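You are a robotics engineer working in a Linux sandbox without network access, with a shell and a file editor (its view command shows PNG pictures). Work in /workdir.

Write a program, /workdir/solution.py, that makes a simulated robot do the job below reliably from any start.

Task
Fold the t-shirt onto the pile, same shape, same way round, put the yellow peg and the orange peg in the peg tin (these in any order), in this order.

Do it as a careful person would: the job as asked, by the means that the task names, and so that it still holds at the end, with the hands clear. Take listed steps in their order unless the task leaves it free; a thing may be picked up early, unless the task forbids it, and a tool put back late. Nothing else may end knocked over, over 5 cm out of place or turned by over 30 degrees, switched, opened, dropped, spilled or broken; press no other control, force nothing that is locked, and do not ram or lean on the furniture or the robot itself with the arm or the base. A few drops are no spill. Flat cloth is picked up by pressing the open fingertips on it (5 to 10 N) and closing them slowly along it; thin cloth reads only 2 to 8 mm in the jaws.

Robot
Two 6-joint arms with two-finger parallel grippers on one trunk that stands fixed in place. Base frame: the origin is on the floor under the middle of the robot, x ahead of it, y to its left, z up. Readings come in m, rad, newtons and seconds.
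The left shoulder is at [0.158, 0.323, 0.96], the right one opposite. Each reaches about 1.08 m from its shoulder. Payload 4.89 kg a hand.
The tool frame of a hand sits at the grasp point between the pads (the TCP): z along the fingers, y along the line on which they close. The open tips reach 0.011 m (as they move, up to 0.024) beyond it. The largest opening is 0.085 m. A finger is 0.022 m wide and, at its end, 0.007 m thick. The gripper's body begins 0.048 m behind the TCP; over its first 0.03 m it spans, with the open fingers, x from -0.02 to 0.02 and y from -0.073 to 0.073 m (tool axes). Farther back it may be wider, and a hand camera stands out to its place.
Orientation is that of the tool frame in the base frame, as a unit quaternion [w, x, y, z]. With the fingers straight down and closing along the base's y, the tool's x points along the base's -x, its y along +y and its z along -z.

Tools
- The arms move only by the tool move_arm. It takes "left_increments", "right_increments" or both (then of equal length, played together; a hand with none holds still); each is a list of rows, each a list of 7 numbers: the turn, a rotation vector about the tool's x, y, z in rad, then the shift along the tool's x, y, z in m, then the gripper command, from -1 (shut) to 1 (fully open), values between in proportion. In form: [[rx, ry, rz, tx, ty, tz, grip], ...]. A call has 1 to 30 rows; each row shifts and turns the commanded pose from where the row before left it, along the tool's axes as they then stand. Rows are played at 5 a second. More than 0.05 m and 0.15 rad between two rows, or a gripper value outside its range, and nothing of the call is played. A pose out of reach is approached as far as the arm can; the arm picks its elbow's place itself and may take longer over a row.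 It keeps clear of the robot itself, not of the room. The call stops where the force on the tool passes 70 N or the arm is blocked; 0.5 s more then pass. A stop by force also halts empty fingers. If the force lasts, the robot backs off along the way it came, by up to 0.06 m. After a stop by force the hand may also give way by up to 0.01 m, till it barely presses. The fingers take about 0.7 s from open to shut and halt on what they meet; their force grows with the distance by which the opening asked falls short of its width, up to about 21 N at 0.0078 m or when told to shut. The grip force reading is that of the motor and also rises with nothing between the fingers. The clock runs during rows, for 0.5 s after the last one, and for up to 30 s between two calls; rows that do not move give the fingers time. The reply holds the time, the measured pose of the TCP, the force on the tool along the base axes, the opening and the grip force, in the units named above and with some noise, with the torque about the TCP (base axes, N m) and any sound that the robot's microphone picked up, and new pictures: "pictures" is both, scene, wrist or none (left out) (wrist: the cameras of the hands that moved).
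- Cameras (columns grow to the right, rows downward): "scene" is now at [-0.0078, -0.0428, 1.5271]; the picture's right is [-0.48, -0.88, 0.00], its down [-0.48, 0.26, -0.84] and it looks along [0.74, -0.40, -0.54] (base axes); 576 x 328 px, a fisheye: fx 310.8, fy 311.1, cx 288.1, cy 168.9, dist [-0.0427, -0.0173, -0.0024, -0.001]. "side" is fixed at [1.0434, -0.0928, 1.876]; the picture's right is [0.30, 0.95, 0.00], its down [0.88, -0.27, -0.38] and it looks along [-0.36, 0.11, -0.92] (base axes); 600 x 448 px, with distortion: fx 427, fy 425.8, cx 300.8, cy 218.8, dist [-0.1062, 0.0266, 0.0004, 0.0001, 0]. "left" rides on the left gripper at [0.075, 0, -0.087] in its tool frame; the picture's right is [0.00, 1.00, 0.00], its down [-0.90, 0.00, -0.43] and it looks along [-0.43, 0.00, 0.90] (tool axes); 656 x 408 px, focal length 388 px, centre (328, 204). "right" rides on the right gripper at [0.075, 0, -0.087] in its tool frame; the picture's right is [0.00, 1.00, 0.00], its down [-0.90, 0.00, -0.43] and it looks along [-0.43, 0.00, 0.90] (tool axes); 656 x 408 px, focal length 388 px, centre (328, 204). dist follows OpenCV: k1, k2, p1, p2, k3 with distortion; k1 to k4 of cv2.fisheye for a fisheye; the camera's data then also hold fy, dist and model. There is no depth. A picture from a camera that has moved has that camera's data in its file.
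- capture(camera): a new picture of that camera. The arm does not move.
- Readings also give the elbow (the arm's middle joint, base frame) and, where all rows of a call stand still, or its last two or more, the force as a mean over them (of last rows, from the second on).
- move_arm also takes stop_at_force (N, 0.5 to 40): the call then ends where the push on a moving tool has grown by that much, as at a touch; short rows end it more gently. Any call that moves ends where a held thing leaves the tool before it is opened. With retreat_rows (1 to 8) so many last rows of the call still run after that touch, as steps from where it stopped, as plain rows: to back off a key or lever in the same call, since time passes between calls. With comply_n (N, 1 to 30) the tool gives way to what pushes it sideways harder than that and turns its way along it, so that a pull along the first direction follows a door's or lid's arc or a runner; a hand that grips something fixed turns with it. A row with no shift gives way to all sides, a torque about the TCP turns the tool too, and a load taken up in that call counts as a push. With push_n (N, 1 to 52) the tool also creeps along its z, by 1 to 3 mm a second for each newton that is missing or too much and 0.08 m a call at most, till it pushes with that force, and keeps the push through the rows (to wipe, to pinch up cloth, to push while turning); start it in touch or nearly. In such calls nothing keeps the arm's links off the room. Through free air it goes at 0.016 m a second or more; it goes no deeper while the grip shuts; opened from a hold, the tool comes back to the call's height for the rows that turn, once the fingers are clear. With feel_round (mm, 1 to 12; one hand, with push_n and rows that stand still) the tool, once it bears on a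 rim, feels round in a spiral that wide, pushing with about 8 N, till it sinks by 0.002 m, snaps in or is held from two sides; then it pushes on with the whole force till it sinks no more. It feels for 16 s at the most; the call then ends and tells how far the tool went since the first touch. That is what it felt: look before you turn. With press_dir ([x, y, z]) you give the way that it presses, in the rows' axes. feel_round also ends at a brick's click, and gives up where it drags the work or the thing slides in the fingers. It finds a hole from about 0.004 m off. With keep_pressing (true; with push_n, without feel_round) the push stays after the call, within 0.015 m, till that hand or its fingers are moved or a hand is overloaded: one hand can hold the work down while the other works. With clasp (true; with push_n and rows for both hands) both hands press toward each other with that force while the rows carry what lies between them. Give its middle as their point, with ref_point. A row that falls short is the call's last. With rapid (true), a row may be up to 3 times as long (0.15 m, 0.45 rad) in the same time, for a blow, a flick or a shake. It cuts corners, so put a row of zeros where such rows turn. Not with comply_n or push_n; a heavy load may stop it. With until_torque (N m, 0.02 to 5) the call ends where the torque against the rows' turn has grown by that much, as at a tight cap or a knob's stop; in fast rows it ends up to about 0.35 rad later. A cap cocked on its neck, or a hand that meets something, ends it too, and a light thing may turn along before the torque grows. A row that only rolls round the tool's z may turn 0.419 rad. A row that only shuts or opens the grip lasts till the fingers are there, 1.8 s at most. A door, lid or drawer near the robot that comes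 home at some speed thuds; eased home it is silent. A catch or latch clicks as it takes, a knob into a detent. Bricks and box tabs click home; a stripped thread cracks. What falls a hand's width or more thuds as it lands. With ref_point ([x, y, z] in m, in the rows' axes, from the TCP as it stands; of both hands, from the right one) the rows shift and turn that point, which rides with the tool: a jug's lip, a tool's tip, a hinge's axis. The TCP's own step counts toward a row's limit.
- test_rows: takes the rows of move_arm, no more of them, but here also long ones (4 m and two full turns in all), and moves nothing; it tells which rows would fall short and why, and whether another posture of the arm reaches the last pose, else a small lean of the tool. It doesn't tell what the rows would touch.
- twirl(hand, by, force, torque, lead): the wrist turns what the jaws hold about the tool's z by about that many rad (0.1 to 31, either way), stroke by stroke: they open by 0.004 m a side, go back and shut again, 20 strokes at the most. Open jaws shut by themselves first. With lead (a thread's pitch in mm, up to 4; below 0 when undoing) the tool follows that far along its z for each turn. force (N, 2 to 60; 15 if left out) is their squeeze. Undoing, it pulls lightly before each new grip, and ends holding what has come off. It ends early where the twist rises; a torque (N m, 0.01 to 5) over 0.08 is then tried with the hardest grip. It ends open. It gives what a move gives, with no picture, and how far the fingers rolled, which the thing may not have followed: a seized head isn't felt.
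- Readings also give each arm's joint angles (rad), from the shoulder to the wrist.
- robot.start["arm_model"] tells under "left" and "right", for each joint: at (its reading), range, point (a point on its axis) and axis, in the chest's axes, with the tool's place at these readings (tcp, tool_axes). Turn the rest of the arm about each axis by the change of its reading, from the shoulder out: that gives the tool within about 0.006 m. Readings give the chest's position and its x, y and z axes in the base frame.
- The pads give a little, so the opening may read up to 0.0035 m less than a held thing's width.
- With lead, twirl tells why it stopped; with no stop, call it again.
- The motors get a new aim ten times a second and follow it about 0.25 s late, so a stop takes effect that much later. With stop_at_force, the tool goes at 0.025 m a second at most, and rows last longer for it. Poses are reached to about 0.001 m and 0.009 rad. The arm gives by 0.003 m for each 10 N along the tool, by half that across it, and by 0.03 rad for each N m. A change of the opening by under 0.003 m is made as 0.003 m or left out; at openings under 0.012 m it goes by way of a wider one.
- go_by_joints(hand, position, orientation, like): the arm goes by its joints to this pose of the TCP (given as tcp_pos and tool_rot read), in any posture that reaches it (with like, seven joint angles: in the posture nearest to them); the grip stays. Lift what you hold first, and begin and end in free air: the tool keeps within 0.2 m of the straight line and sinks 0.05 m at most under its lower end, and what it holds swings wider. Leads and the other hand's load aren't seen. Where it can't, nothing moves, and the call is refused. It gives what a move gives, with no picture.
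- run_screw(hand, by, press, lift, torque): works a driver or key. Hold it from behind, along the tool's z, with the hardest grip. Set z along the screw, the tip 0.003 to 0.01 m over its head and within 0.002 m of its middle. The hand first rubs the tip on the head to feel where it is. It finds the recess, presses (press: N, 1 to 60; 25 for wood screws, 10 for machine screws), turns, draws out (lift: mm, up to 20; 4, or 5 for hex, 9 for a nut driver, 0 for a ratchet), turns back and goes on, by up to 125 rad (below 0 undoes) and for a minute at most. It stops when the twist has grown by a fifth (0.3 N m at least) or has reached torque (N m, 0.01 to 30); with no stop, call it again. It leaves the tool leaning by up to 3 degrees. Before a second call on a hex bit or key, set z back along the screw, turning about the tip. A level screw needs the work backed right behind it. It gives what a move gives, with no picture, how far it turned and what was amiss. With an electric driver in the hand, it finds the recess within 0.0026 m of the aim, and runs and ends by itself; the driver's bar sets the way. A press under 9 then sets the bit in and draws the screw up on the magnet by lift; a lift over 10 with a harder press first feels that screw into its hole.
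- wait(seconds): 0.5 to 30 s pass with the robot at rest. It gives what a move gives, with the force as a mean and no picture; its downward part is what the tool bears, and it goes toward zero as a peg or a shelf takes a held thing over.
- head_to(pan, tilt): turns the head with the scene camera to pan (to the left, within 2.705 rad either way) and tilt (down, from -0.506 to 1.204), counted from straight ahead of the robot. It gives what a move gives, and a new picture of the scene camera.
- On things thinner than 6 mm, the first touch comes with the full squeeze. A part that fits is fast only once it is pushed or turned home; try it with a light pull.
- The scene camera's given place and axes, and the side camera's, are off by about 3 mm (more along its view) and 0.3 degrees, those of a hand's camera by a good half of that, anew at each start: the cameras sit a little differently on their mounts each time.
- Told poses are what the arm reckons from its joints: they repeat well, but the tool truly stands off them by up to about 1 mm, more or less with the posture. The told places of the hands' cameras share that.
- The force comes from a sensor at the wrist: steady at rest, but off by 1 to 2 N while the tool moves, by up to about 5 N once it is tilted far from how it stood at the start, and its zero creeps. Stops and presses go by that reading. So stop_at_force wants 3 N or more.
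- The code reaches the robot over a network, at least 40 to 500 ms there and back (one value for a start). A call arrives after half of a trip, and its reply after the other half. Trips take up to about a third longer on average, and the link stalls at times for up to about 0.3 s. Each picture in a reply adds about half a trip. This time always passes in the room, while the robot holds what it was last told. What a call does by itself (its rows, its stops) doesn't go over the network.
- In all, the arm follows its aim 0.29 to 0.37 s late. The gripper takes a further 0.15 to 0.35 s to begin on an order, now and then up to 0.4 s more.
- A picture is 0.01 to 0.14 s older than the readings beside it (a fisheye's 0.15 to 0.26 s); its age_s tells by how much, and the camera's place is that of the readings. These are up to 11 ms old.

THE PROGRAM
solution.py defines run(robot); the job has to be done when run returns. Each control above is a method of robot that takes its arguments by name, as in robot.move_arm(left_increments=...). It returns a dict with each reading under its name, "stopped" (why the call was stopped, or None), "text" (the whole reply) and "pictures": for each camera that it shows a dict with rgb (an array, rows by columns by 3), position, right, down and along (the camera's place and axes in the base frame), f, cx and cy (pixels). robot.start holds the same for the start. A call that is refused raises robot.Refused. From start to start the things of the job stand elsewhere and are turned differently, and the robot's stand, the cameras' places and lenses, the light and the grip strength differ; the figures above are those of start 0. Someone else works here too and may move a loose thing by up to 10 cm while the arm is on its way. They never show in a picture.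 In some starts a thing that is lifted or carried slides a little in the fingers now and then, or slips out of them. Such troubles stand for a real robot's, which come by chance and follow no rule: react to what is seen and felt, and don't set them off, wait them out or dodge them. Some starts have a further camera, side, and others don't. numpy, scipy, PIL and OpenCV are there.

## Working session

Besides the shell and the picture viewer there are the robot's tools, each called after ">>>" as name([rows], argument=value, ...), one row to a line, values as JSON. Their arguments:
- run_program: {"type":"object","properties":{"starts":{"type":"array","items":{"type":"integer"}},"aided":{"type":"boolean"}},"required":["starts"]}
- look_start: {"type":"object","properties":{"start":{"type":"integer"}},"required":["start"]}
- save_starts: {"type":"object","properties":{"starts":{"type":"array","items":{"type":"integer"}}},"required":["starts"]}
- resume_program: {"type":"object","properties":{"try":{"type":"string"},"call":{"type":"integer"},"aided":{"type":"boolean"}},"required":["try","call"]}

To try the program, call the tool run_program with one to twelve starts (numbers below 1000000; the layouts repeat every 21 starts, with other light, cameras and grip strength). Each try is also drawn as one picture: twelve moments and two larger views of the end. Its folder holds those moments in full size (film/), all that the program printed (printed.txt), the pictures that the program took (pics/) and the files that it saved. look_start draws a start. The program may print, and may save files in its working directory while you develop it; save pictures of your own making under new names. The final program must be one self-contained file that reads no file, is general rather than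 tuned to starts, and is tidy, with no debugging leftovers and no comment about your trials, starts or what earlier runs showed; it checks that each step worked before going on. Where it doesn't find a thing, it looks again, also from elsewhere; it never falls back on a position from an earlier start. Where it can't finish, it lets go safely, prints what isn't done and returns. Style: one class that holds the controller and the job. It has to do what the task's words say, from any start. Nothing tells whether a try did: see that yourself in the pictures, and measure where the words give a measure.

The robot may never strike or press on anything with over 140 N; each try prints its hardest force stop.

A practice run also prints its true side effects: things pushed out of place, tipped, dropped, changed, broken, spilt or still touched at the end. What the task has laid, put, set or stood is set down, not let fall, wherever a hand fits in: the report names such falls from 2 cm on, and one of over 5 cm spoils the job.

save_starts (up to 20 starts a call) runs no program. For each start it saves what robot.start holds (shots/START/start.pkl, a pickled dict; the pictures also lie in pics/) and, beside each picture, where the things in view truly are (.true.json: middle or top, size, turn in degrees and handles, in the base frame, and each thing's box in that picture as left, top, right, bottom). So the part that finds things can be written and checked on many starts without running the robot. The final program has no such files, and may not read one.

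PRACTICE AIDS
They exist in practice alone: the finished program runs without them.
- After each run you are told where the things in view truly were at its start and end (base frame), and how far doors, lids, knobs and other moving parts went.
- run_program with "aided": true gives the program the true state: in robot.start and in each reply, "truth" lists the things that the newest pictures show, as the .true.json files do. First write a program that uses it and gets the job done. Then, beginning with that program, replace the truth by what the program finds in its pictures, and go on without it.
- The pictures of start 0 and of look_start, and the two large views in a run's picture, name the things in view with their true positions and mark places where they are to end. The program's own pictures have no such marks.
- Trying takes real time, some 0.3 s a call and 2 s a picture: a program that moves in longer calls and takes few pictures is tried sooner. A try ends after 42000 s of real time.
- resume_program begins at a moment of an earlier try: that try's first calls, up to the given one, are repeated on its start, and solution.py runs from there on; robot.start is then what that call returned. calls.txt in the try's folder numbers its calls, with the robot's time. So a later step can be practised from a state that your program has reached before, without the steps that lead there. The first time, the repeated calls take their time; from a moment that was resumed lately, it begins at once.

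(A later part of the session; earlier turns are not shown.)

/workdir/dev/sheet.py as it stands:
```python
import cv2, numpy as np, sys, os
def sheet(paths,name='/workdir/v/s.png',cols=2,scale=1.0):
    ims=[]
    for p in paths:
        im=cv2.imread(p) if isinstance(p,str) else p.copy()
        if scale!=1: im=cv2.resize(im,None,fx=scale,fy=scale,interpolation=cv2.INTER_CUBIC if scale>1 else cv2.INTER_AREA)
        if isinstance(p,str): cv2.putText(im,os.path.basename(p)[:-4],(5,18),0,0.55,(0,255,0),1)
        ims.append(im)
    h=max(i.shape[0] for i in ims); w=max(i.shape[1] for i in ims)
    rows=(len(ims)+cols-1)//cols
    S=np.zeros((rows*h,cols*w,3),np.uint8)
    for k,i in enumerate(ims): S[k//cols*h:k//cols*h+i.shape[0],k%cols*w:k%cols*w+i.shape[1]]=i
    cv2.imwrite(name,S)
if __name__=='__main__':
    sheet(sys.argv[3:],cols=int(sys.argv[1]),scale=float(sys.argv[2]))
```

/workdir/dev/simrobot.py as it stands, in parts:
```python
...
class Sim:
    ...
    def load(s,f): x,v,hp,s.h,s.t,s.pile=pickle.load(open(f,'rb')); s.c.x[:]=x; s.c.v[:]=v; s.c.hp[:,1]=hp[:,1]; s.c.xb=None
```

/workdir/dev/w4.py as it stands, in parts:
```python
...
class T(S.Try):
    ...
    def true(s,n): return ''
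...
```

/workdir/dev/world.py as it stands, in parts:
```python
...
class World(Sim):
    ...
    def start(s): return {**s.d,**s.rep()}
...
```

View /workdir/v/s.png

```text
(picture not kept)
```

```bash
cd /workdir && CROP=130,20,530,400 python3 dev/stage.py 012 'packet_place' 0,1,2,3 4 0.9 38 7 13; for n in 38 7; do grep -v 'stops so far' runs/012_start$n/printed.txt | sed -n '/final pile/,$p' | grep -E 'push|packet' | grep -v look_at | cut -c1-230; done
```

```text
[91 187.1|2913] >> packet 0.134-0.219j 80 own (101+31j z43) (92-61j z49) (7+46j z52) (71-7j z43) neck (97-20j z43) out (-94+81j z62) (-97-70j z76) (77-92j z67) (102+99j z49) top 0.082 | red true 0.115-0.209j 174 white true 0.112-0
[91 187.1|2913] >> push 0.116-0.210j -95 -> 0.194-0.504j -23 diff 0.60 dir 0
[92 189.8|2920] move_arm push_pile<push_pile<slide_pile 9 R r: 0.112-0.062j z0.031 F[-0.3  0.6 -0.4] o0.078
[93 194.3|3043] move_arm push_pile<push_pile<slide_pile 19  r: 0.054-0.464j z0.006 F[0.9 0.3 0.3] o0.078
[95 195.9|3052] >> packet 0.205-0.495j 151 own (104+29j z43) (89-64j z49) (10+47j z52) (73-8j z43) neck (99-21j z43) out (100+106j z50) (-90+88j z62) (-99-64j z76) (74-94j z67) top 0.082 | red true 0.193-0.503j -116 white true 0.1
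[95 195.9|3052] >> push 0.190-0.509j -24 -> 0.234-0.385j 2 diff 0.34 dir 90
[96 198.2|3060] move_arm push_pile<push_pile<slide_pile 7 R r: 0.153-0.635j z0.031 F[-0.4  0.2  0.3] o0.0788
[97 200.9|3129] move_arm push_pile<push_pile<slide_pile 10  r: 0.255-0.511j z0.006 F[-0.8  0.4  0. ] o0.0788
[99 203.3|3137] >> packet 0.231-0.378j 180 own (94+34j z43) (87-61j z49) (0+44j z52) (66-6j z43) neck (95-17j z43) out (75-92j z66) (84+111j z48) (-104+77j z62) (-100-74j z76) top 0.082 | red true 0.226-0.388j -86 white true 0.236
[99 203.3|3138] >> push 0.225-0.398j 5 -> 0.231-0.457j -1 diff 0.18 dir -90
[100 205.8|3159] move_arm push_pile<push_pile<slide_pile 8 R r: 0.220-0.269j z0.031 F[0.7 0.6 0.3] o0.08
[101 208.4|3214] move_arm push_pile<push_pile<slide_pile 7  r: 0.239-0.329j z0.006 F[0.1 0.  0.2] o0.0768
[103 210.7|3223] >> packet 0.236-0.449j 174 own (105+29j z43) (92-64j z49) (12+46j z52) (74-9j z43) neck (103-21j z43) out (101+106j z48) (-89+87j z62) (-98-64j z76) (76-96j z66) top 0.082 | red true 0.231-0.458j -94 white true 0.
[103 210.7|3223] >> push 0.228-0.468j -2 -> 0.234-0.385j 2 diff 0.17 dir 90
[104 213.2|3231] move_arm push_pile<push_pile<slide_pile 8 R r: 0.223-0.596j z0.032 F[-1.3  0.4  0.9] o0.078
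[105 215.3|3268] move_arm push_pile<push_pile<slide_pile 7  r: 0.237-0.513j z0.006 F[-0.6  0.4  0. ] o0.078
[107 217.7|3276] >> packet 0.234-0.382j 1 own (97+32j z43) (90-62j z49) (3+43j z52) (69-7j z43) neck (99-19j z43) out (77-94j z66) (88+108j z48) (-100+76j z62) (-97-75j z76) top 0.082 | red true 0.229-0.390j -87 white true 0.239-0
[87 195.6|3184] >> packet 0.130-0.272j 85 own (119+44j z44) (110-47j z49) (28+14j z49) (66-25j z43) neck (104-24j z43) out (-88+77j z62) (-100-62j z75) (93-97j z59) (114+88j z43) top 0.083 | red true 0.118-0.269j -180 white true 0
[87 195.6|3184] >> push 0.120-0.267j -90 -> 0.183-0.533j -37 diff 0.52 dir 0
[88 198.5|3191] move_arm push_pile<push_pile<slide_pile 9 R r: 0.106-0.120j z0.031 F[-0.1  0.   1.7] o0.0771
[89 202.7|3281] move_arm push_pile<push_pile<slide_pile 17  r: 0.057-0.455j z0.006 F[ 0.1 -0.5  1.2] o0.0771
[91 204.5|3288] >> packet 0.186-0.533j 140 own (116+38j z43) (101-54j z49) (24+13j z49) (59-28j z43) neck (98-29j z43) out (113+83j z53) (-88+83j z62) (-108-56j z75) (82-102j z59) top 0.082 | red true 0.179-0.533j -130 white true 
[91 204.5|3288] >> push 0.176-0.538j -35 -> 0.258-0.401j -13 diff 0.29 dir 90
[92 207.0|3294] move_arm push_pile<push_pile<slide_pile 7 R r: 0.107-0.648j z0.032 F[-0.4 -0.8  0.3] o0.0783
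[93 210.0|3344] move_arm push_pile<push_pile<slide_pile 11  r: 0.238-0.527j z0.004 F[-0.6  0.2 -1. ] o0.0783
[95 212.3|3353] >> packet 0.254-0.402j 167 own (107+44j z43) (98-50j z49) (17+13j z50) (53-26j z43) neck (93-25j z43) out (101+88j z52) (-99+76j z62) (-112-63j z75) (80-100j z59) top 0.082 | red true 0.247-0.402j -103 white true 0
[95 212.3|3353] >> push 0.247-0.410j -8 -> 0.235-0.538j -4 diff 0.06 dir -90
[96 215.1|3363] move_arm push_pile<push_pile<slide_pile 8 R r: 0.260-0.284j z0.031 F[0.7 0.8 1.2] o0.0783
[97 217.8|3415] move_arm push_pile<push_pile<slide_pile 9  r: 0.239-0.411j z0.006 F[0.4 0.4 1.5] o0.0783
[99 220.2|3425] >> packet 0.240-0.537j 172 own (120+40j z43) (104-52j z49) (28+16j z49) (62-25j z43) neck (101-26j z43) out (118+86j z51) (-83+89j z62) (-95-64j z56) (82-100j z59) top 0.081 | red true 0.234-0.536j -98 white true 0
```

View /workdir/v/s.png

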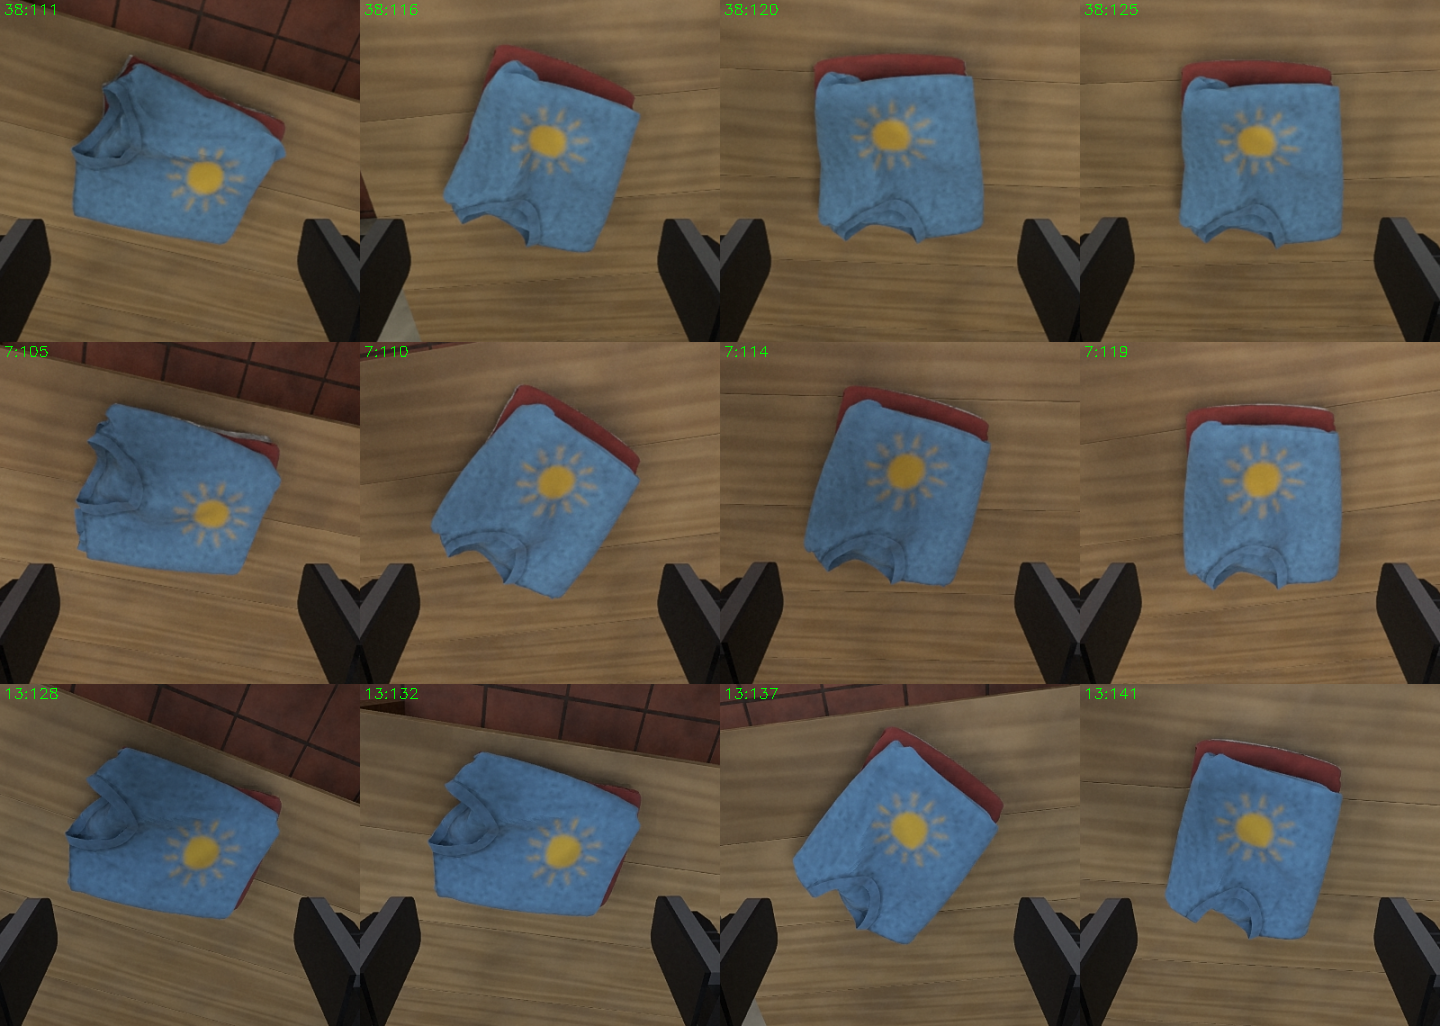

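```bash
cd /workdir && ls shots/9/pics shots/30/pics; python3 - <<'E'
import json,glob,pickle,numpy as np
for n in (9,30):
    T={}
    for f in glob.glob(f'/workdir/shots/{n}/pics/*.true.json'):
        for t in json.load(open(f))['things']: T[t['name']]=t
    for k,t in T.items(): print(n,k,t.get('centre',t.get('top')),t.get('yaw'))
    d=pickle.load(open(f'/workdir/shots/{n}/start.pkl','rb')); print(d['chest position'],d['chest axes'],d['arm_model']['left']['point'][0],d['arm_model']['right']['point'][0])
E
grep -v 'stops so far' runs/008_start9/printed.txt | grep '>>' | cut -c1-200; python3 dev/sheet.py 2 1.4 runs/008_start9/pics/00[0-9]_scene.png runs/008_start9/pics/000_side.png
```

```text
shots/30/pics:
000_left.json
000_left.png
000_left.true.json
000_right.json
000_right.png
000_right.true.json
000_scene.json
000_scene.png
000_scene.true.json
000_side.json
000_side.png
000_side.true.json

shots/9/pics:
000_left.json
000_left.png
000_left.true.json
000_right.json
000_right.png
000_right.true.json
000_scene.json
000_scene.png
000_scene.true.json
000_side.json
000_side.png
000_side.true.json
9 sky blue t-shirt [0.554, -0.524, 0.766] None
9 yellow peg [1.036, -0.305, 0.748] -161.0
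9 peg tin [0.706, -0.243, 0.76] -132.0
9 orange peg [0.709, -0.406, 0.748] 11.0
9 folded red t-shirt [0.323, -0.804, 0.771] -160.0
9 folded white t-shirt [0.317, -0.801, 0.75] -162.0
[-0.0, 0.0, 0.96] [[1.0, 0.0002, 0.0], [-0.0002, 1.0, 0.0], [0.0, 0.0, 1.0]] [0.06, 0.42, 0.0] [0.06, -0.42, 0.0]
30 sky blue t-shirt [0.554, -0.524, 0.766] None
30 yellow peg [1.036, -0.305, 0.748] -161.0
30 peg tin [0.706, -0.243, 0.744] -132.0
30 orange peg [0.709, -0.406, 0.748] 11.0
30 folded red t-shirt [0.323, -0.804, 0.771] -160.0
30 folded white t-shirt [0.317, -0.801, 0.75] -162.0
[0.0001, 0.0001, 0.96] [[1.0, 0.0002, 0.0], [-0.0002, 1.0, 0.0], [0.0, 0.0, 1.0]] [0.06, 0.42, 0.0] [0.06, -0.42, 0.0]
    super().survey(); s.log('>> table', s.origin, np.angle(s.inward) / DEG, np.array(s.table_ends))
```

View /workdir/v/s.png

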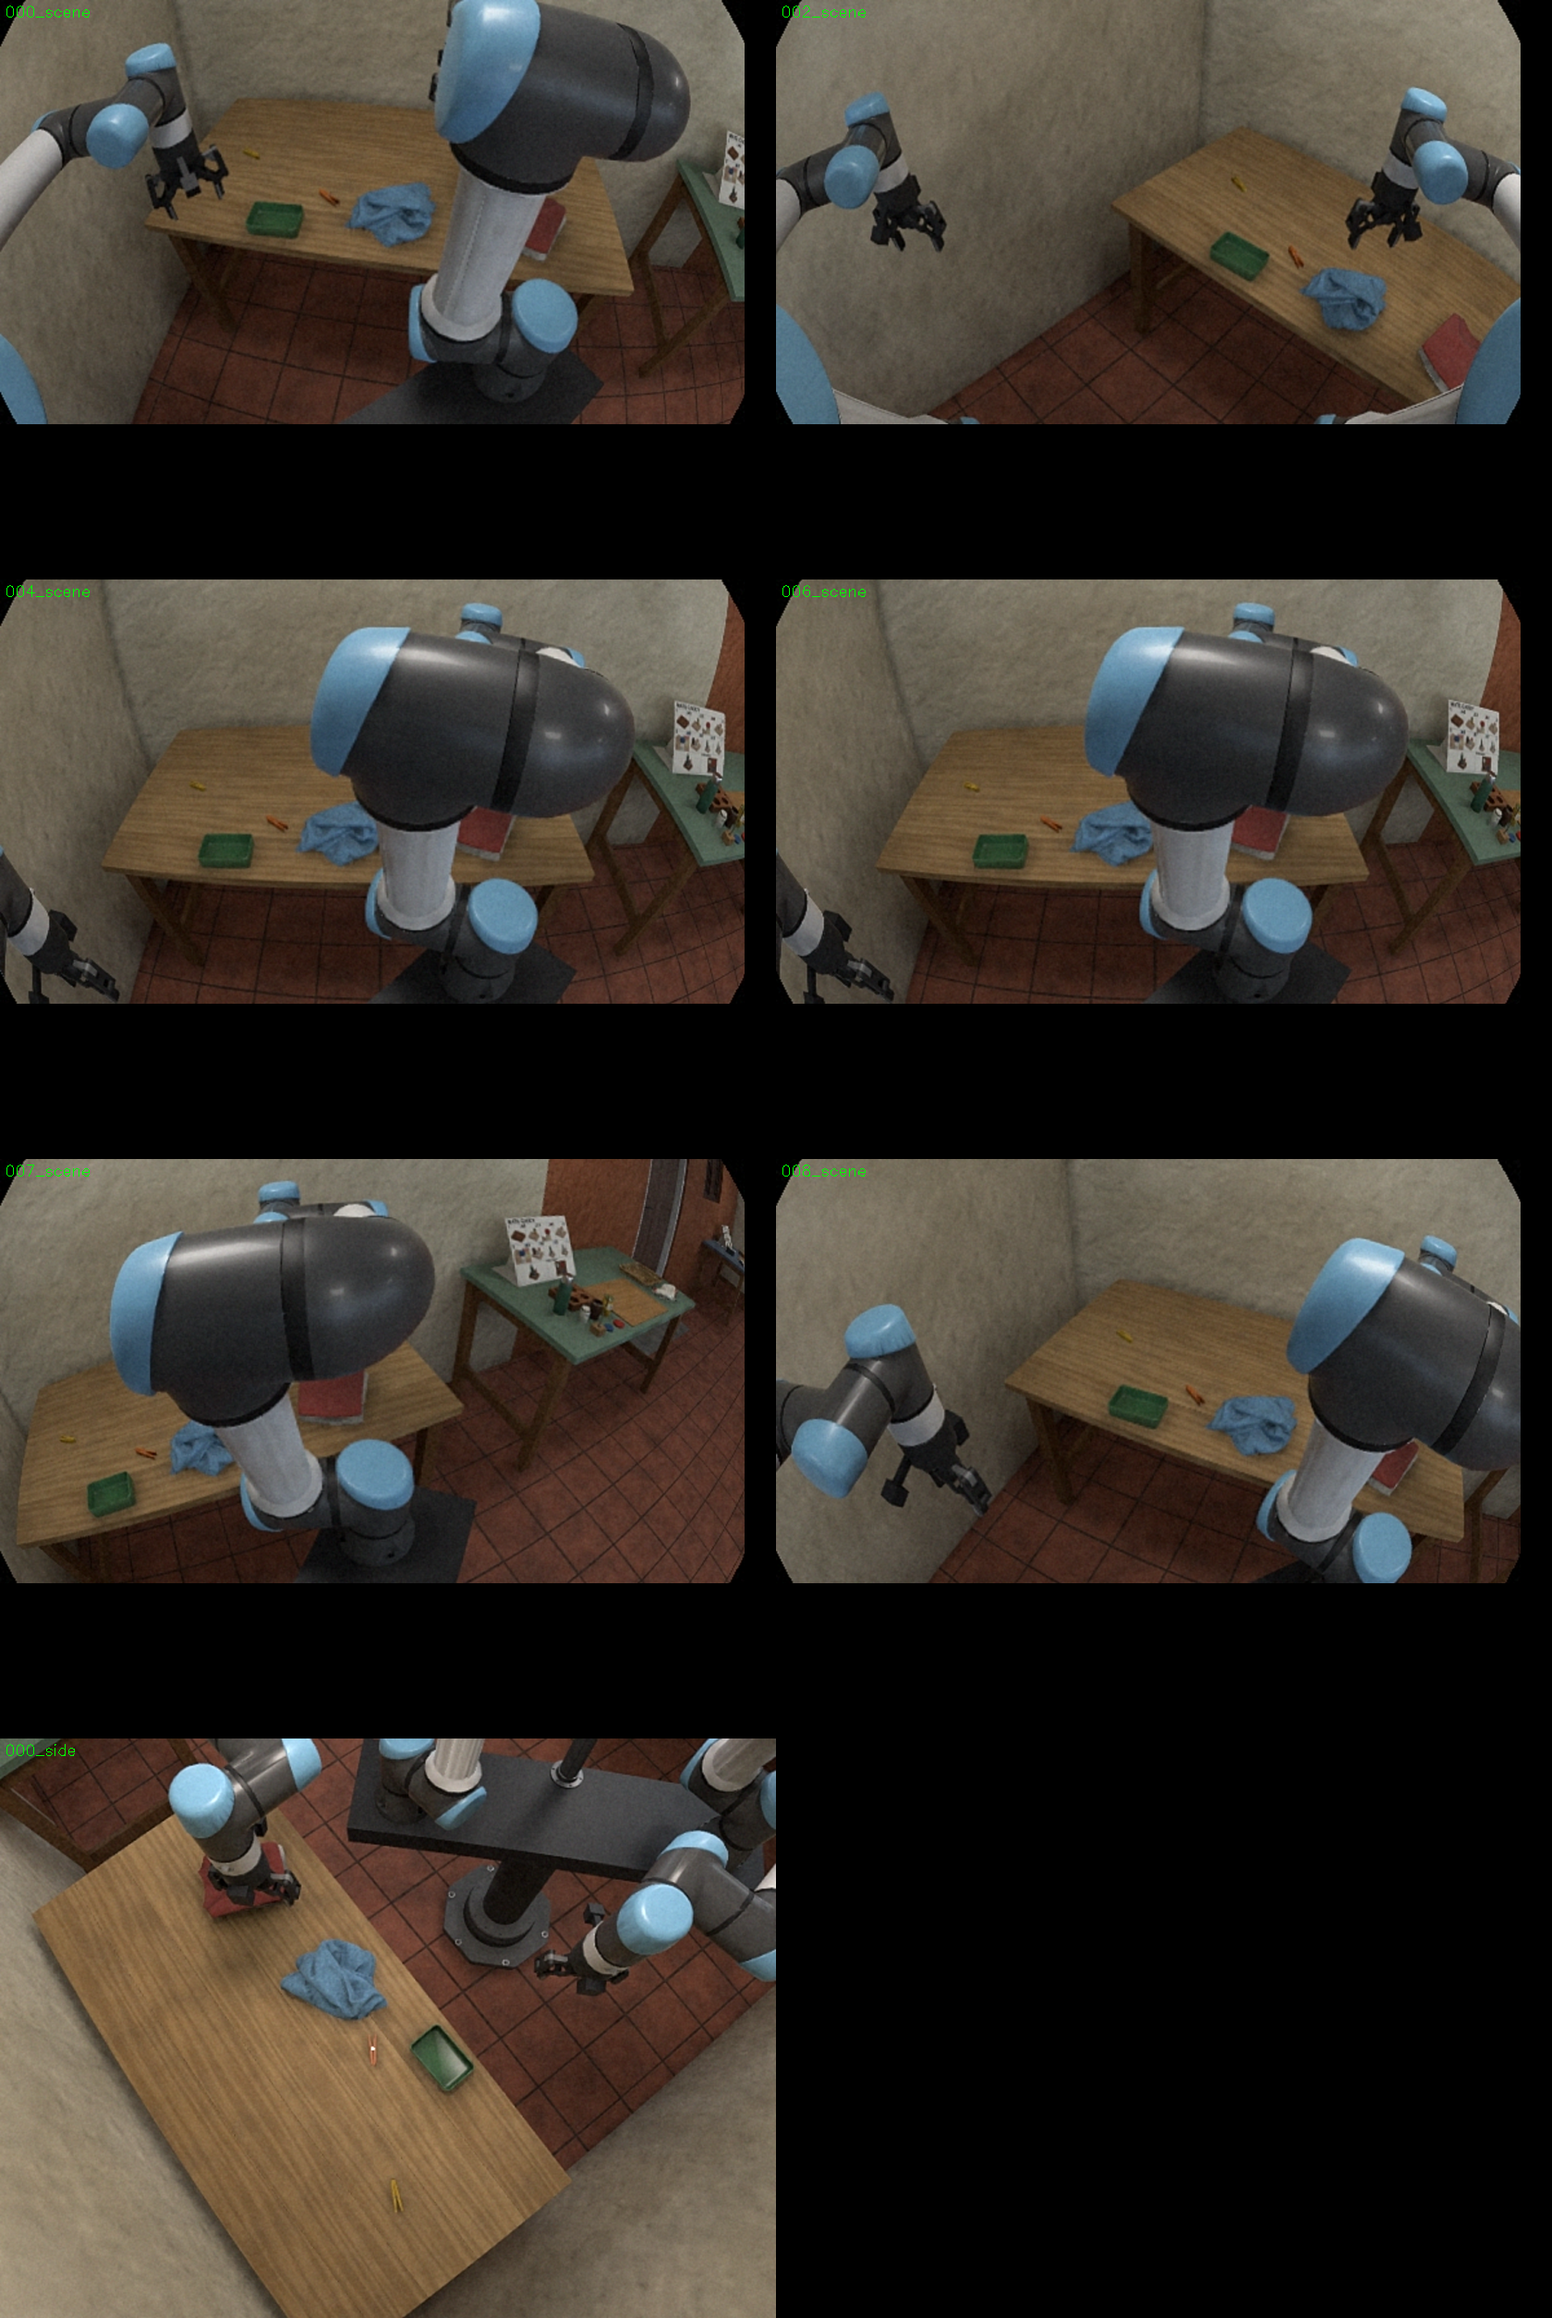

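```bash
cd /workdir && grep -h '>> moved' runs/*/printed.txt | awk '{print $NF}' | sort | uniq -c; grep -H '>> moved.*False' runs/*/printed.txt | cut -c1-160; for n in 18 33; do grep -v 'stops so far' runs/011_start$n/printed.txt | grep -B5 -A3 'left the tool' | cut -c1-220; echo; done; grep -h '^   !' runs/01[012]*/printed.txt | grep -v 'stops so far' | sed 's/[0-9.-]\+/N/g' | cut -c1-110 | sort | uniq -c | sort -rn | head -20; sed -n 66,68p runs/012_start6/calls.txt | cut -c1-300
```

```text
      3 False
    158 True
runs/011_start15/printed.txt:[17 28.5|81] >> moved yellow peg 0.181-0.021j -> 0.180+0.380j False
runs/011_start15/printed.txt:[137 267.8|3978] >> moved yellow peg 0.179-0.019j -> 0.085+0.196j False
runs/011_start36/printed.txt:[22 34.7|97] >> moved yellow peg 0.184-0.024j -> 0.180+0.380j False
[56 110.9|1360] capture look_at<look_at<see_spread_shirt left 
[56 110.9|1360] >> area (np.float64(0.096615), np.int64(586))
[56 110.9|1360] >> waist (array([ 0.086+0.143j,  0.094-0.103j, -0.073+0.j   ]), np.float64(0.24578905077860608)) true 0.082+0.021j -0 corners 0.294-0.098j 0.287+0.169j 0.025+0.186j -0.010-0.170j neck -0.001+0.022j top 0.
[57 121.0|1624] move_arm pinch<halve_onto_pile<halve_onto_pile 16 R l: 0.089+0.144j z0.003 F[2.1 0.1 8.3] o0.008 r: 0.094-0.102j z0.003 F[0.3 0.  4.2] o0.0036
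[58 123.1|1686] move_arm carry_cloth<halve_onto_pile<halve_onto_pile 27  l: 0.087+0.145j z0.205 F[ 0.   0.5 -0.4] o0.0 r: 0.093-0.104j z0.207 F[-0.4 -0.3 -0.2] o0.0036
   ! stopped in row 5 (left hand): the held thing left the tool; the commanded pose is now the measured one
[58 123.1|1686] >> PUT BACK
[59 123.1|1697] capture snap<put_back<carry_cloth left 
[60 123.1|1708] capture snap<put_back<carry_cloth right 

[74 159.3|2850] move_arm look_at<look_at<print_offset 8 R l: -0.145+0.418j z0.300 F[ 0.5 -0.2  0.1] o0.0851 r: 0.112-0.368j z0.300 F[0.3 0.3 0.2] o0.0851
[75 159.3|2851] capture look_at<look_at<print_offset right 
[75 159.3|2851] >> print 0.016 own (23+104j z40) (80-128j z0) (26-150j z-67) (31+64j z47) neck (127+13j z39) out (105+94j z54) (-101+94j z49) (-94-132j z21) (80-128j z0) top 0.082
[76 178.8|4259] move_arm pinch<tuck<tuck 17 R l: 0.025-0.224j z0.049 F[-6.7 -1.8 14. ] o0.0051 r: 0.039-0.347j z0.044 F[-5.   0.7 12.2] o0.0168
[77 180.2|4323] move_arm carry_cloth<tuck<tuck 5  l: 0.086-0.217j z0.142 F[ 1.2 -0.7 -0.3] o0.0051 r: 0.119-0.341j z0.180 F[-0.1  0.5 -0.8] o0.0
   ! stopped in row 4 (right hand): the held thing left the tool; the commanded pose is now the measured one
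[77 180.2|4323] >> PUT BACK
[78 180.2|4330] capture snap<put_back<carry_cloth left 
[79 180.2|4336] capture snap<put_back<carry_cloth right 

     72    ! stopped in row N (right hand): the force on the tool changed by as much as was asked; the commanded pose 
     43    ! stopped in row N (left hand): the force on the tool changed by as much as was asked; the commanded pose n
     14    ! right hand out of reach, approached as far as the arm can: row N (row N: joint N at its end (N is at the 
     12    ! left hand out of reach, approached as far as the arm can: row N (row N: the arm would meet the other arm;
      4    ! right hand out of reach, approached as far as the arm can: row N (row N: the arm would meet the other arm
      4    ! left hand out of reach, approached as far as the arm can: row N (row N: joint N at its end (N is at the s
      3    ! stopped in row N (left hand): the held thing left the tool; the commanded pose is now the measured one
      1    ! stopped in row N (right hand): the held thing left the tool; the commanded pose is now the measured one
      1    ! stopped in row N (right hand): the force on the tool passed its limit at N N (the readings are from after
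66 141.9 s move_arm
67 143.1 s move_arm
68 146.7 s move_arm
```

```bash
cd /workdir && for n in 2 5 7 13 15 18 32 33 35 37 38; do echo "== $n"; grep -v 'stops so far' runs/012_start$n/printed.txt | grep -E 'move_arm (pinch|carry_cloth)' | sed -E 's/F\[[^]]*\]//g; s/ z[-0-9.]+//g; s/[-0-9.]+[-+][0-9.]+j//g; s/PICS.*//; s/^\[[0-9]+ [^]]*\] move_arm //; s/<[a-z_]+ ([0-9]+)/ \1/' | grep -v 'o0.0[3-9]' | awk '{printf "%s ", substr($1,1,1) substr($1,index($1,"<")+1,3); for(i=2;i<=NF;i++) if($i ~ /^o/) printf "%d ", substr($i,2)*10000; printf "| "} END{print ""}'; done
```

```text
== 2
pspr 39 45 | cspr 45 45 | cspr 39 45 | pstr 45 36 | cstr 39 36 | cstr 39 36 | phal 36 36 | chal 36 36 | chal 36 36 | pfol 25 | cfol 25 45 | clay 25 45 | clay 25 45 | clay 25 45 | clay 25 45 | clay 25 45 | clay 25 45 | 
== 5
pspr 39 36 | cspr 39 36 | cspr 39 36 | pstr 36 45 | cstr 36 45 | cstr 36 45 | phal 33 33 | chal 33 33 | chal 33 33 | pfol 27 | cfol 27 45 | clay 27 45 | 
== 7
pspr 39 51 | cspr 45 47 | cspr 39 47 | pstr 27 33 | cstr 27 33 | cstr 27 33 | phal 27 36 | chal 27 36 | chal 27 36 | pfol 39 | cfol 36 47 | clay 36 47 | 
== 13
pspr 38 38 | cspr 38 38 | cspr 38 38 | pstr 32 28 | cstr 32 28 | cstr 32 28 | phal 32 23 | chal 32 23 | chal 32 23 | pfol 23 | cfol 23 46 | clay 23 46 | clay 23 46 | clay 23 46 | clay 23 46 | clay 23 46 | clay 23 46 | 
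== 15
pspr 45 45 | cspr 45 45 | cspr 45 45 | pstr 27 36 | cstr 27 36 | cstr 27 36 | phal 33 33 | chal 33 33 | chal 33 33 | pfol 45 | cfol 39 36 | clay 39 36 | 
== 18
pspr 40 47 | cspr 40 44 | cspr 40 44 | pstr 32 40 | cstr 32 40 | cstr 32 40 | phal 36 36 | chal 36 36 | chal 36 36 | pfol 23 | cfol 23 47 | clay 23 47 | clay 21 47 | clay 21 47 | clay 21 47 | clay 21 47 | clay 21 47 | 
== 32
pspr 40 40 | cspr 40 40 | cspr 40 40 | pstr 27 52 | cstr 27 52 | cstr 27 52 | phal 36 32 | chal 36 32 | chal 36 32 | pfol 32 | cfol 27 44 | clay 27 44 | 
== 33
pspr 45 61 | cspr 45 45 | cspr 45 45 | pstr 28 35 | cstr 28 35 | cstr 28 35 | phal 32 35 | chal 32 35 | chal 32 35 | pfol 28 | cfol 28 45 | clay 28 45 | clay 28 45 | clay 28 45 | clay 28 45 | clay 28 45 | clay 28 45 | 
== 35
pspr 47 40 | cspr 47 40 | cspr 47 40 | pstr 36 32 | cstr 32 32 | cstr 32 32 | phal 32 32 | chal 32 32 | chal 32 32 | pfol 23 | cfol 21 36 | clay 21 36 | 
== 37
pspr 47 40 | cspr 47 40 | cspr 47 40 | pstr 28 60 | cstr 28 56 | cstr 28 56 | phal 32 28 | chal 32 28 | chal 32 28 | pfol 23 | cfol 23 36 | clay 23 36 | clay 23 36 | clay 23 36 | clay 23 36 | clay 23 36 | clay 23 36 | 
== 38
pspr 47 43 | cspr 47 43 | cspr 47 43 | pstr 28 43 | cstr 28 43 | cstr 28 43 | phal 28 32 | chal 28 32 | chal 28 32 | pfol 28 | cfol 23 47 | clay 23 47 | 
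```

```bash
cd /workdir && for r in 011_start15 011_start36; do grep -v 'stops so far' runs/$r/printed.txt | grep -B9 -A9 '>> moved.*False' | cut -c1-200; echo ======; done; grep -E '>> (survey|moved|yellow|orange|in tin)' runs/012_start15/printed.txt | cut -c1-160
```

```text
[13 18.8|59] capture look_at<look_at<inspect right 
[13 18.8|59] >> yellow peg 0.181-0.021j -33 true 0.182-0.020j 146
[14 20.9|63] move_arm carry<move_peg<move_peg 10 R l: 0.128+0.041j z0.148 F[0.7 0.5 0.2] o0.0423
   ! left hand out of reach, approached as far as the arm can: row 6 (row 6: the arm would meet the other arm; short by 0.068 m and 0.07 rad)
   ! stopped in row 7 (right hand): the force on the tool passed its limit at 70 N (the readings are from after the stop) (hand on the other arm); the commanded pose is now the measured one
[15 22.6|67] move_arm carry<move_peg<move_peg 6  l: 0.150+0.023j z0.109 F[-14.7  25.8  23.2] o0.0204
   ! left hand out of reach, approached as far as the arm can: row 2 (row 2: the arm would meet the other arm; short by 0.02 m and 0.017 rad)
[16 26.0|76] move_arm carry<move_peg<move_peg 13  l: 0.172+0.384j z0.042 F[ 0.4  0.1 -0.1] o0.0
[17 28.5|81] move_arm carry<move_peg<move_peg 6  l: 0.172+0.383j z0.091 F[ 0.5  0.  -0.2] o0.0267
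[17 28.5|81] >> moved yellow peg 0.181-0.021j -> 0.180+0.380j False
[18 30.9|86] move_arm look_at<look_at<inspect 7 R l: 0.232+0.270j z0.201 F[-0.1  0.1  0.1] o0.0852 r: -0.234-0.429j z0.297 F[-0.3  0.6  0.7] o0.0852
[19 30.9|87] capture look_at<look_at<inspect left 
[19 30.9|87] >> orange peg 0.383+0.226j 50 true 0.387+0.226j -129
[20 33.0|92] move_arm carry<move_peg<move_peg 6 R l: 0.383+0.225j z0.012 F[ 2.4 -1.7  2.5] o0.0672
[21 35.2|97] move_arm carry<move_peg<move_peg 5  l: 0.383+0.225j z0.012 F[ 2.5 -1.3  2. ] o0.0141
[22 37.6|105] move_arm carry<move_peg<move_peg 9  l: 0.290+0.419j z0.033 F[ 3.  -1.6  2.6] o0.0141
[23 39.1|109] move_arm carry<move_peg<move_peg 1  l: 0.290+0.420j z0.012 F[ 2.7 -1.8  2.7] o0.0141
[24 41.2|114] move_arm carry<move_peg<move_peg 6  l: 0.290+0.420j z0.090 F[ 3.1 -1.8  1.9] o0.0267
[24 41.2|114] >> moved orange peg 0.383+0.226j -> 0.290+0.420j True
--
[133 261.6|3959] move_arm look_at<look_at<inspect 6 R l: -0.238+0.418j z0.300 F[ 0.6  0.  -0.1] o0.0852 r: 0.143-0.026j z0.199 F[-0.2  0.9  0.5] o0.0852
[134 261.6|3960] capture look_at<look_at<inspect right 
[134 261.6|3960] >> yellow peg 0.179-0.019j -29 true 0.181-0.017j 150
[135 263.6|3966] move_arm carry<move_peg<move_peg 10 R l: 0.128+0.040j z0.145 F[-19.6  29.8   8.5] o0.0423
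   ! left hand out of reach, approached as far as the arm can: row 6 (row 6: the arm would meet the other arm; short by 0.077 m and 0.07 rad)
[136 265.1|3970] move_arm carry<move_peg<move_peg 6  l: 0.128+0.040j z0.144 F[-20.3  30.9   9.5] o0.0312
   ! left hand out of reach, approached as far as the arm can: row 1 (row 1: the arm would meet the other arm; short by 0.039 m and 0.035 rad)
[137 267.8|3978] move_arm carry<move_peg<move_peg 6  l: 0.129+0.042j z0.107 F[-14.1  27.2  21.8] o0.0273
   ! left hand out of reach, approached as far as the arm can: row 6 (row 6: the arm would meet the other arm; short by 0.008 m and 0.0 rad)
[137 267.8|3978] >> moved yellow peg 0.179-0.019j -> 0.085+0.196j False
[138 270.1|3986] move_arm look_at<look_at<inspect 7 R l: 0.082+0.177j z0.203 F[ 0.  -0.2 -0.1] o0.0849 r: -0.237-0.420j z0.298 F[-0.3  0.4  0.6] o0.0852
[139 270.1|3987] capture look_at<look_at<inspect left 
[139 270.1|3987] >> tin 0.104+0.183j 107 size 0.140+0.092j true 0.104+0.184j -73
[139 270.1|3987] >> in tin yellow peg False true 0.181-0.017j 150
[140 272.4|3994] move_arm look_at<look_at<inspect 3 R l: 0.107+0.054j z0.200 F[0.3 0.3 0. ] o0.0849 r: -0.236-0.420j z0.299 F[-0.1  0.3  0.3] o0.0852
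[141 272.4|3995] capture look_at<look_at<inspect left 
[141 272.4|3995] >> yellow peg 0.180-0.016j -30 true 0.181-0.017j 150
[142 274.3|4000] move_arm carry<move_peg<move_peg 5 R l: 0.180-0.015j z0.005 F[0.5 0.  0.8] o0.042
[143 276.3|4006] move_arm carry<move_peg<move_peg 5  l: 0.180-0.015j z0.004 F[ 0.8 -0.2  0.4] o0.0153
======
[18 28.2|81] move_arm look_at<look_at<inspect 6 R l: -0.236+0.418j z0.299 F[0.3 0.1 0.8] o0.0852 r: 0.151-0.038j z0.200 F[-1.2 -0.7  0.1] o0.0848
[19 28.2|83] capture look_at<look_at<inspect right 
[19 28.2|83] >> yellow peg 0.184-0.024j -34 true 0.183-0.021j 146
[20 30.3|87] move_arm carry<move_peg<move_peg 10 R l: 0.141+0.025j z0.141 F[-15.3  29.5   9.7] o0.042
   ! left hand out of reach, approached as far as the arm can: row 6 (row 6: the arm would meet the other arm; short by 0.064 m and 0.07 rad)
[21 32.0|91] move_arm carry<move_peg<move_peg 6  l: 0.141+0.025j z0.139 F[-15.1  30.6  10.3] o0.032
   ! left hand out of reach, approached as far as the arm can: row 1 (row 1: the arm would meet the other arm; short by 0.035 m and 0.035 rad)
[22 34.7|97] move_arm carry<move_peg<move_peg 6  l: 0.140+0.028j z0.107 F[-14.3  29.2  23.2] o0.0268
   ! left hand out of reach, approached as far as the arm can: row 6 (row 6: the arm would meet the other arm; short by 0.011 m and 0.0 rad)
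[22 34.7|97] >> moved yellow peg 0.184-0.024j -> 0.180+0.380j False
[23 37.2|104] move_arm look_at<look_at<inspect 7 R l: 0.120+0.025j z0.187 F[-0.9 -0.3  0.9] o0.0848 r: -0.234-0.419j z0.301 F[-0.9 -0.1  0. ] o0.0848
[24 37.2|105] capture look_at<look_at<inspect left 
[24 37.2|105] >> yellow peg 0.185-0.019j -34 true 0.183-0.021j 146
[25 39.2|110] move_arm carry<move_peg<move_peg 5 R l: 0.185-0.019j z0.006 F[0.  0.1 0.6] o0.042
[26 41.5|117] move_arm carry<move_peg<move_peg 5  l: 0.186-0.019j z0.005 F[-0.3  0.7  0.4] o0.0156
[27 44.9|130] move_arm carry<move_peg<move_peg 13  l: 0.181+0.380j z0.025 F[-0.6  0.2  0.6] o0.0156
[28 46.5|136] move_arm carry<move_peg<move_peg 1  l: 0.181+0.379j z0.005 F[-0.2 -0.2  1.9] o0.0156
[29 48.9|143] move_arm carry<move_peg<move_peg 6  l: 0.180+0.379j z0.090 F[-0.6 -0.3  0.4] o0.0276
[29 48.9|143] >> moved yellow peg 0.185-0.019j -> 0.180+0.380j True
======
[3 3.5|14] >> survey shirt 0.195-0.316j true 0.177-0.324j 0 corners 0.195-0.331j 0.163-0.272j 0.142-0.235j 0.240-0.400j neck 0.181-0.209j top 0.813
[3 3.5|14] >> survey pile 0.195-0.563j true 0.188-0.580j -102
[3 3.5|14] >> survey tin 0.089+0.195j true 0.096+0.185j -73
[3 3.5|14] >> survey yellow peg 0.188-0.010j true 0.182-0.020j 146
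[3 3.5|14] >> survey orange peg 0.397+0.243j true 0.387+0.226j -129
[16 27.6|105] >> yellow peg 0.177-0.021j -34 true 0.178-0.020j 146
[21 40.0|151] >> moved yellow peg 0.177-0.021j -> 0.180+0.380j True
[23 41.5|157] >> orange peg 0.380+0.226j 50 true 0.384+0.226j -129
[28 52.0|196] >> moved orange peg 0.380+0.226j -> 0.280+0.420j True
[133 267.9|3655] >> in tin yellow peg False true 0.180+0.380j 178
[135 269.5|3660] >> yellow peg 0.181+0.380j -2 true 0.180+0.380j 178
[140 280.2|3687] >> moved yellow peg 0.181+0.380j -> 0.083+0.196j True
[142 281.8|3692] >> in tin yellow peg True true 0.080+0.196j 108
[144 283.1|3696] >> in tin orange peg False true 0.289+0.420j -179
[146 284.8|3701] >> orange peg 0.290+0.420j 2 true 0.289+0.420j -179
[151 295.6|3732] >> moved orange peg 0.290+0.420j -> 0.118+0.170j True
[153 297.3|3736] >> in tin orange peg True true 0.116+0.171j 107
```

```bash
cd /workdir && python3 - <<'E'
import re,glob
for d in sorted(glob.glob('runs/00[89]_*')+glob.glob('runs/011_*')+glob.glob('runs/012_*')):
    T=open(d+'/printed.txt').read(); out=[]
    for n,pat in (('pile',r'>> (?:see )?pile .* true (\S+)'),('yellow peg',r'>> yellow peg .* true (\S+)'),('orange peg',r'>> orange peg .* true (\S+)'),('tin',r'>> tin .* true (\S+)')):
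        a=re.search(r'>> survey '+n+r' \S+ true (\S+)',T); b=re.findall(pat,T)
        if a and b:
            x=abs(complex(a[1])-complex(b[1 if n=='pile' and len(b)>1 else 0]))
            if x>0.018: out.append(f'{n} {x:.3f}')
    m=[x for x in re.findall(r'mismatch (\S+)',T) if float(x)>0.002]
    if out or m: print(d,out,m)
E
grep -il 'someone\|moved by\|nudge' runs/*/printed.txt runs/*/calls.txt | head
```

```text
runs/008_start13 ['pile 0.116'] []
runs/008_start14 ['pile 0.118'] []
runs/008_start17 ['pile 0.131'] []
runs/008_start19 ['pile 0.106'] []
runs/008_start8 ['pile 0.136'] []
runs/011_start13 [] ['0.02253', '0.02024', '0.02036']
runs/011_start15 [] ['0.02336', '0.02331', '0.02314']
runs/011_start34 [] ['0.01988', '0.02011', '0.01985', '0.00627', '0.00382']
runs/011_start36 [] ['0.02391', '0.02386', '0.02518']
runs/011_start6 [] ['0.02209', '0.02185', '0.02163']
runs/011_start7 [] ['0.01145', '0.01156', '0.01081']
```

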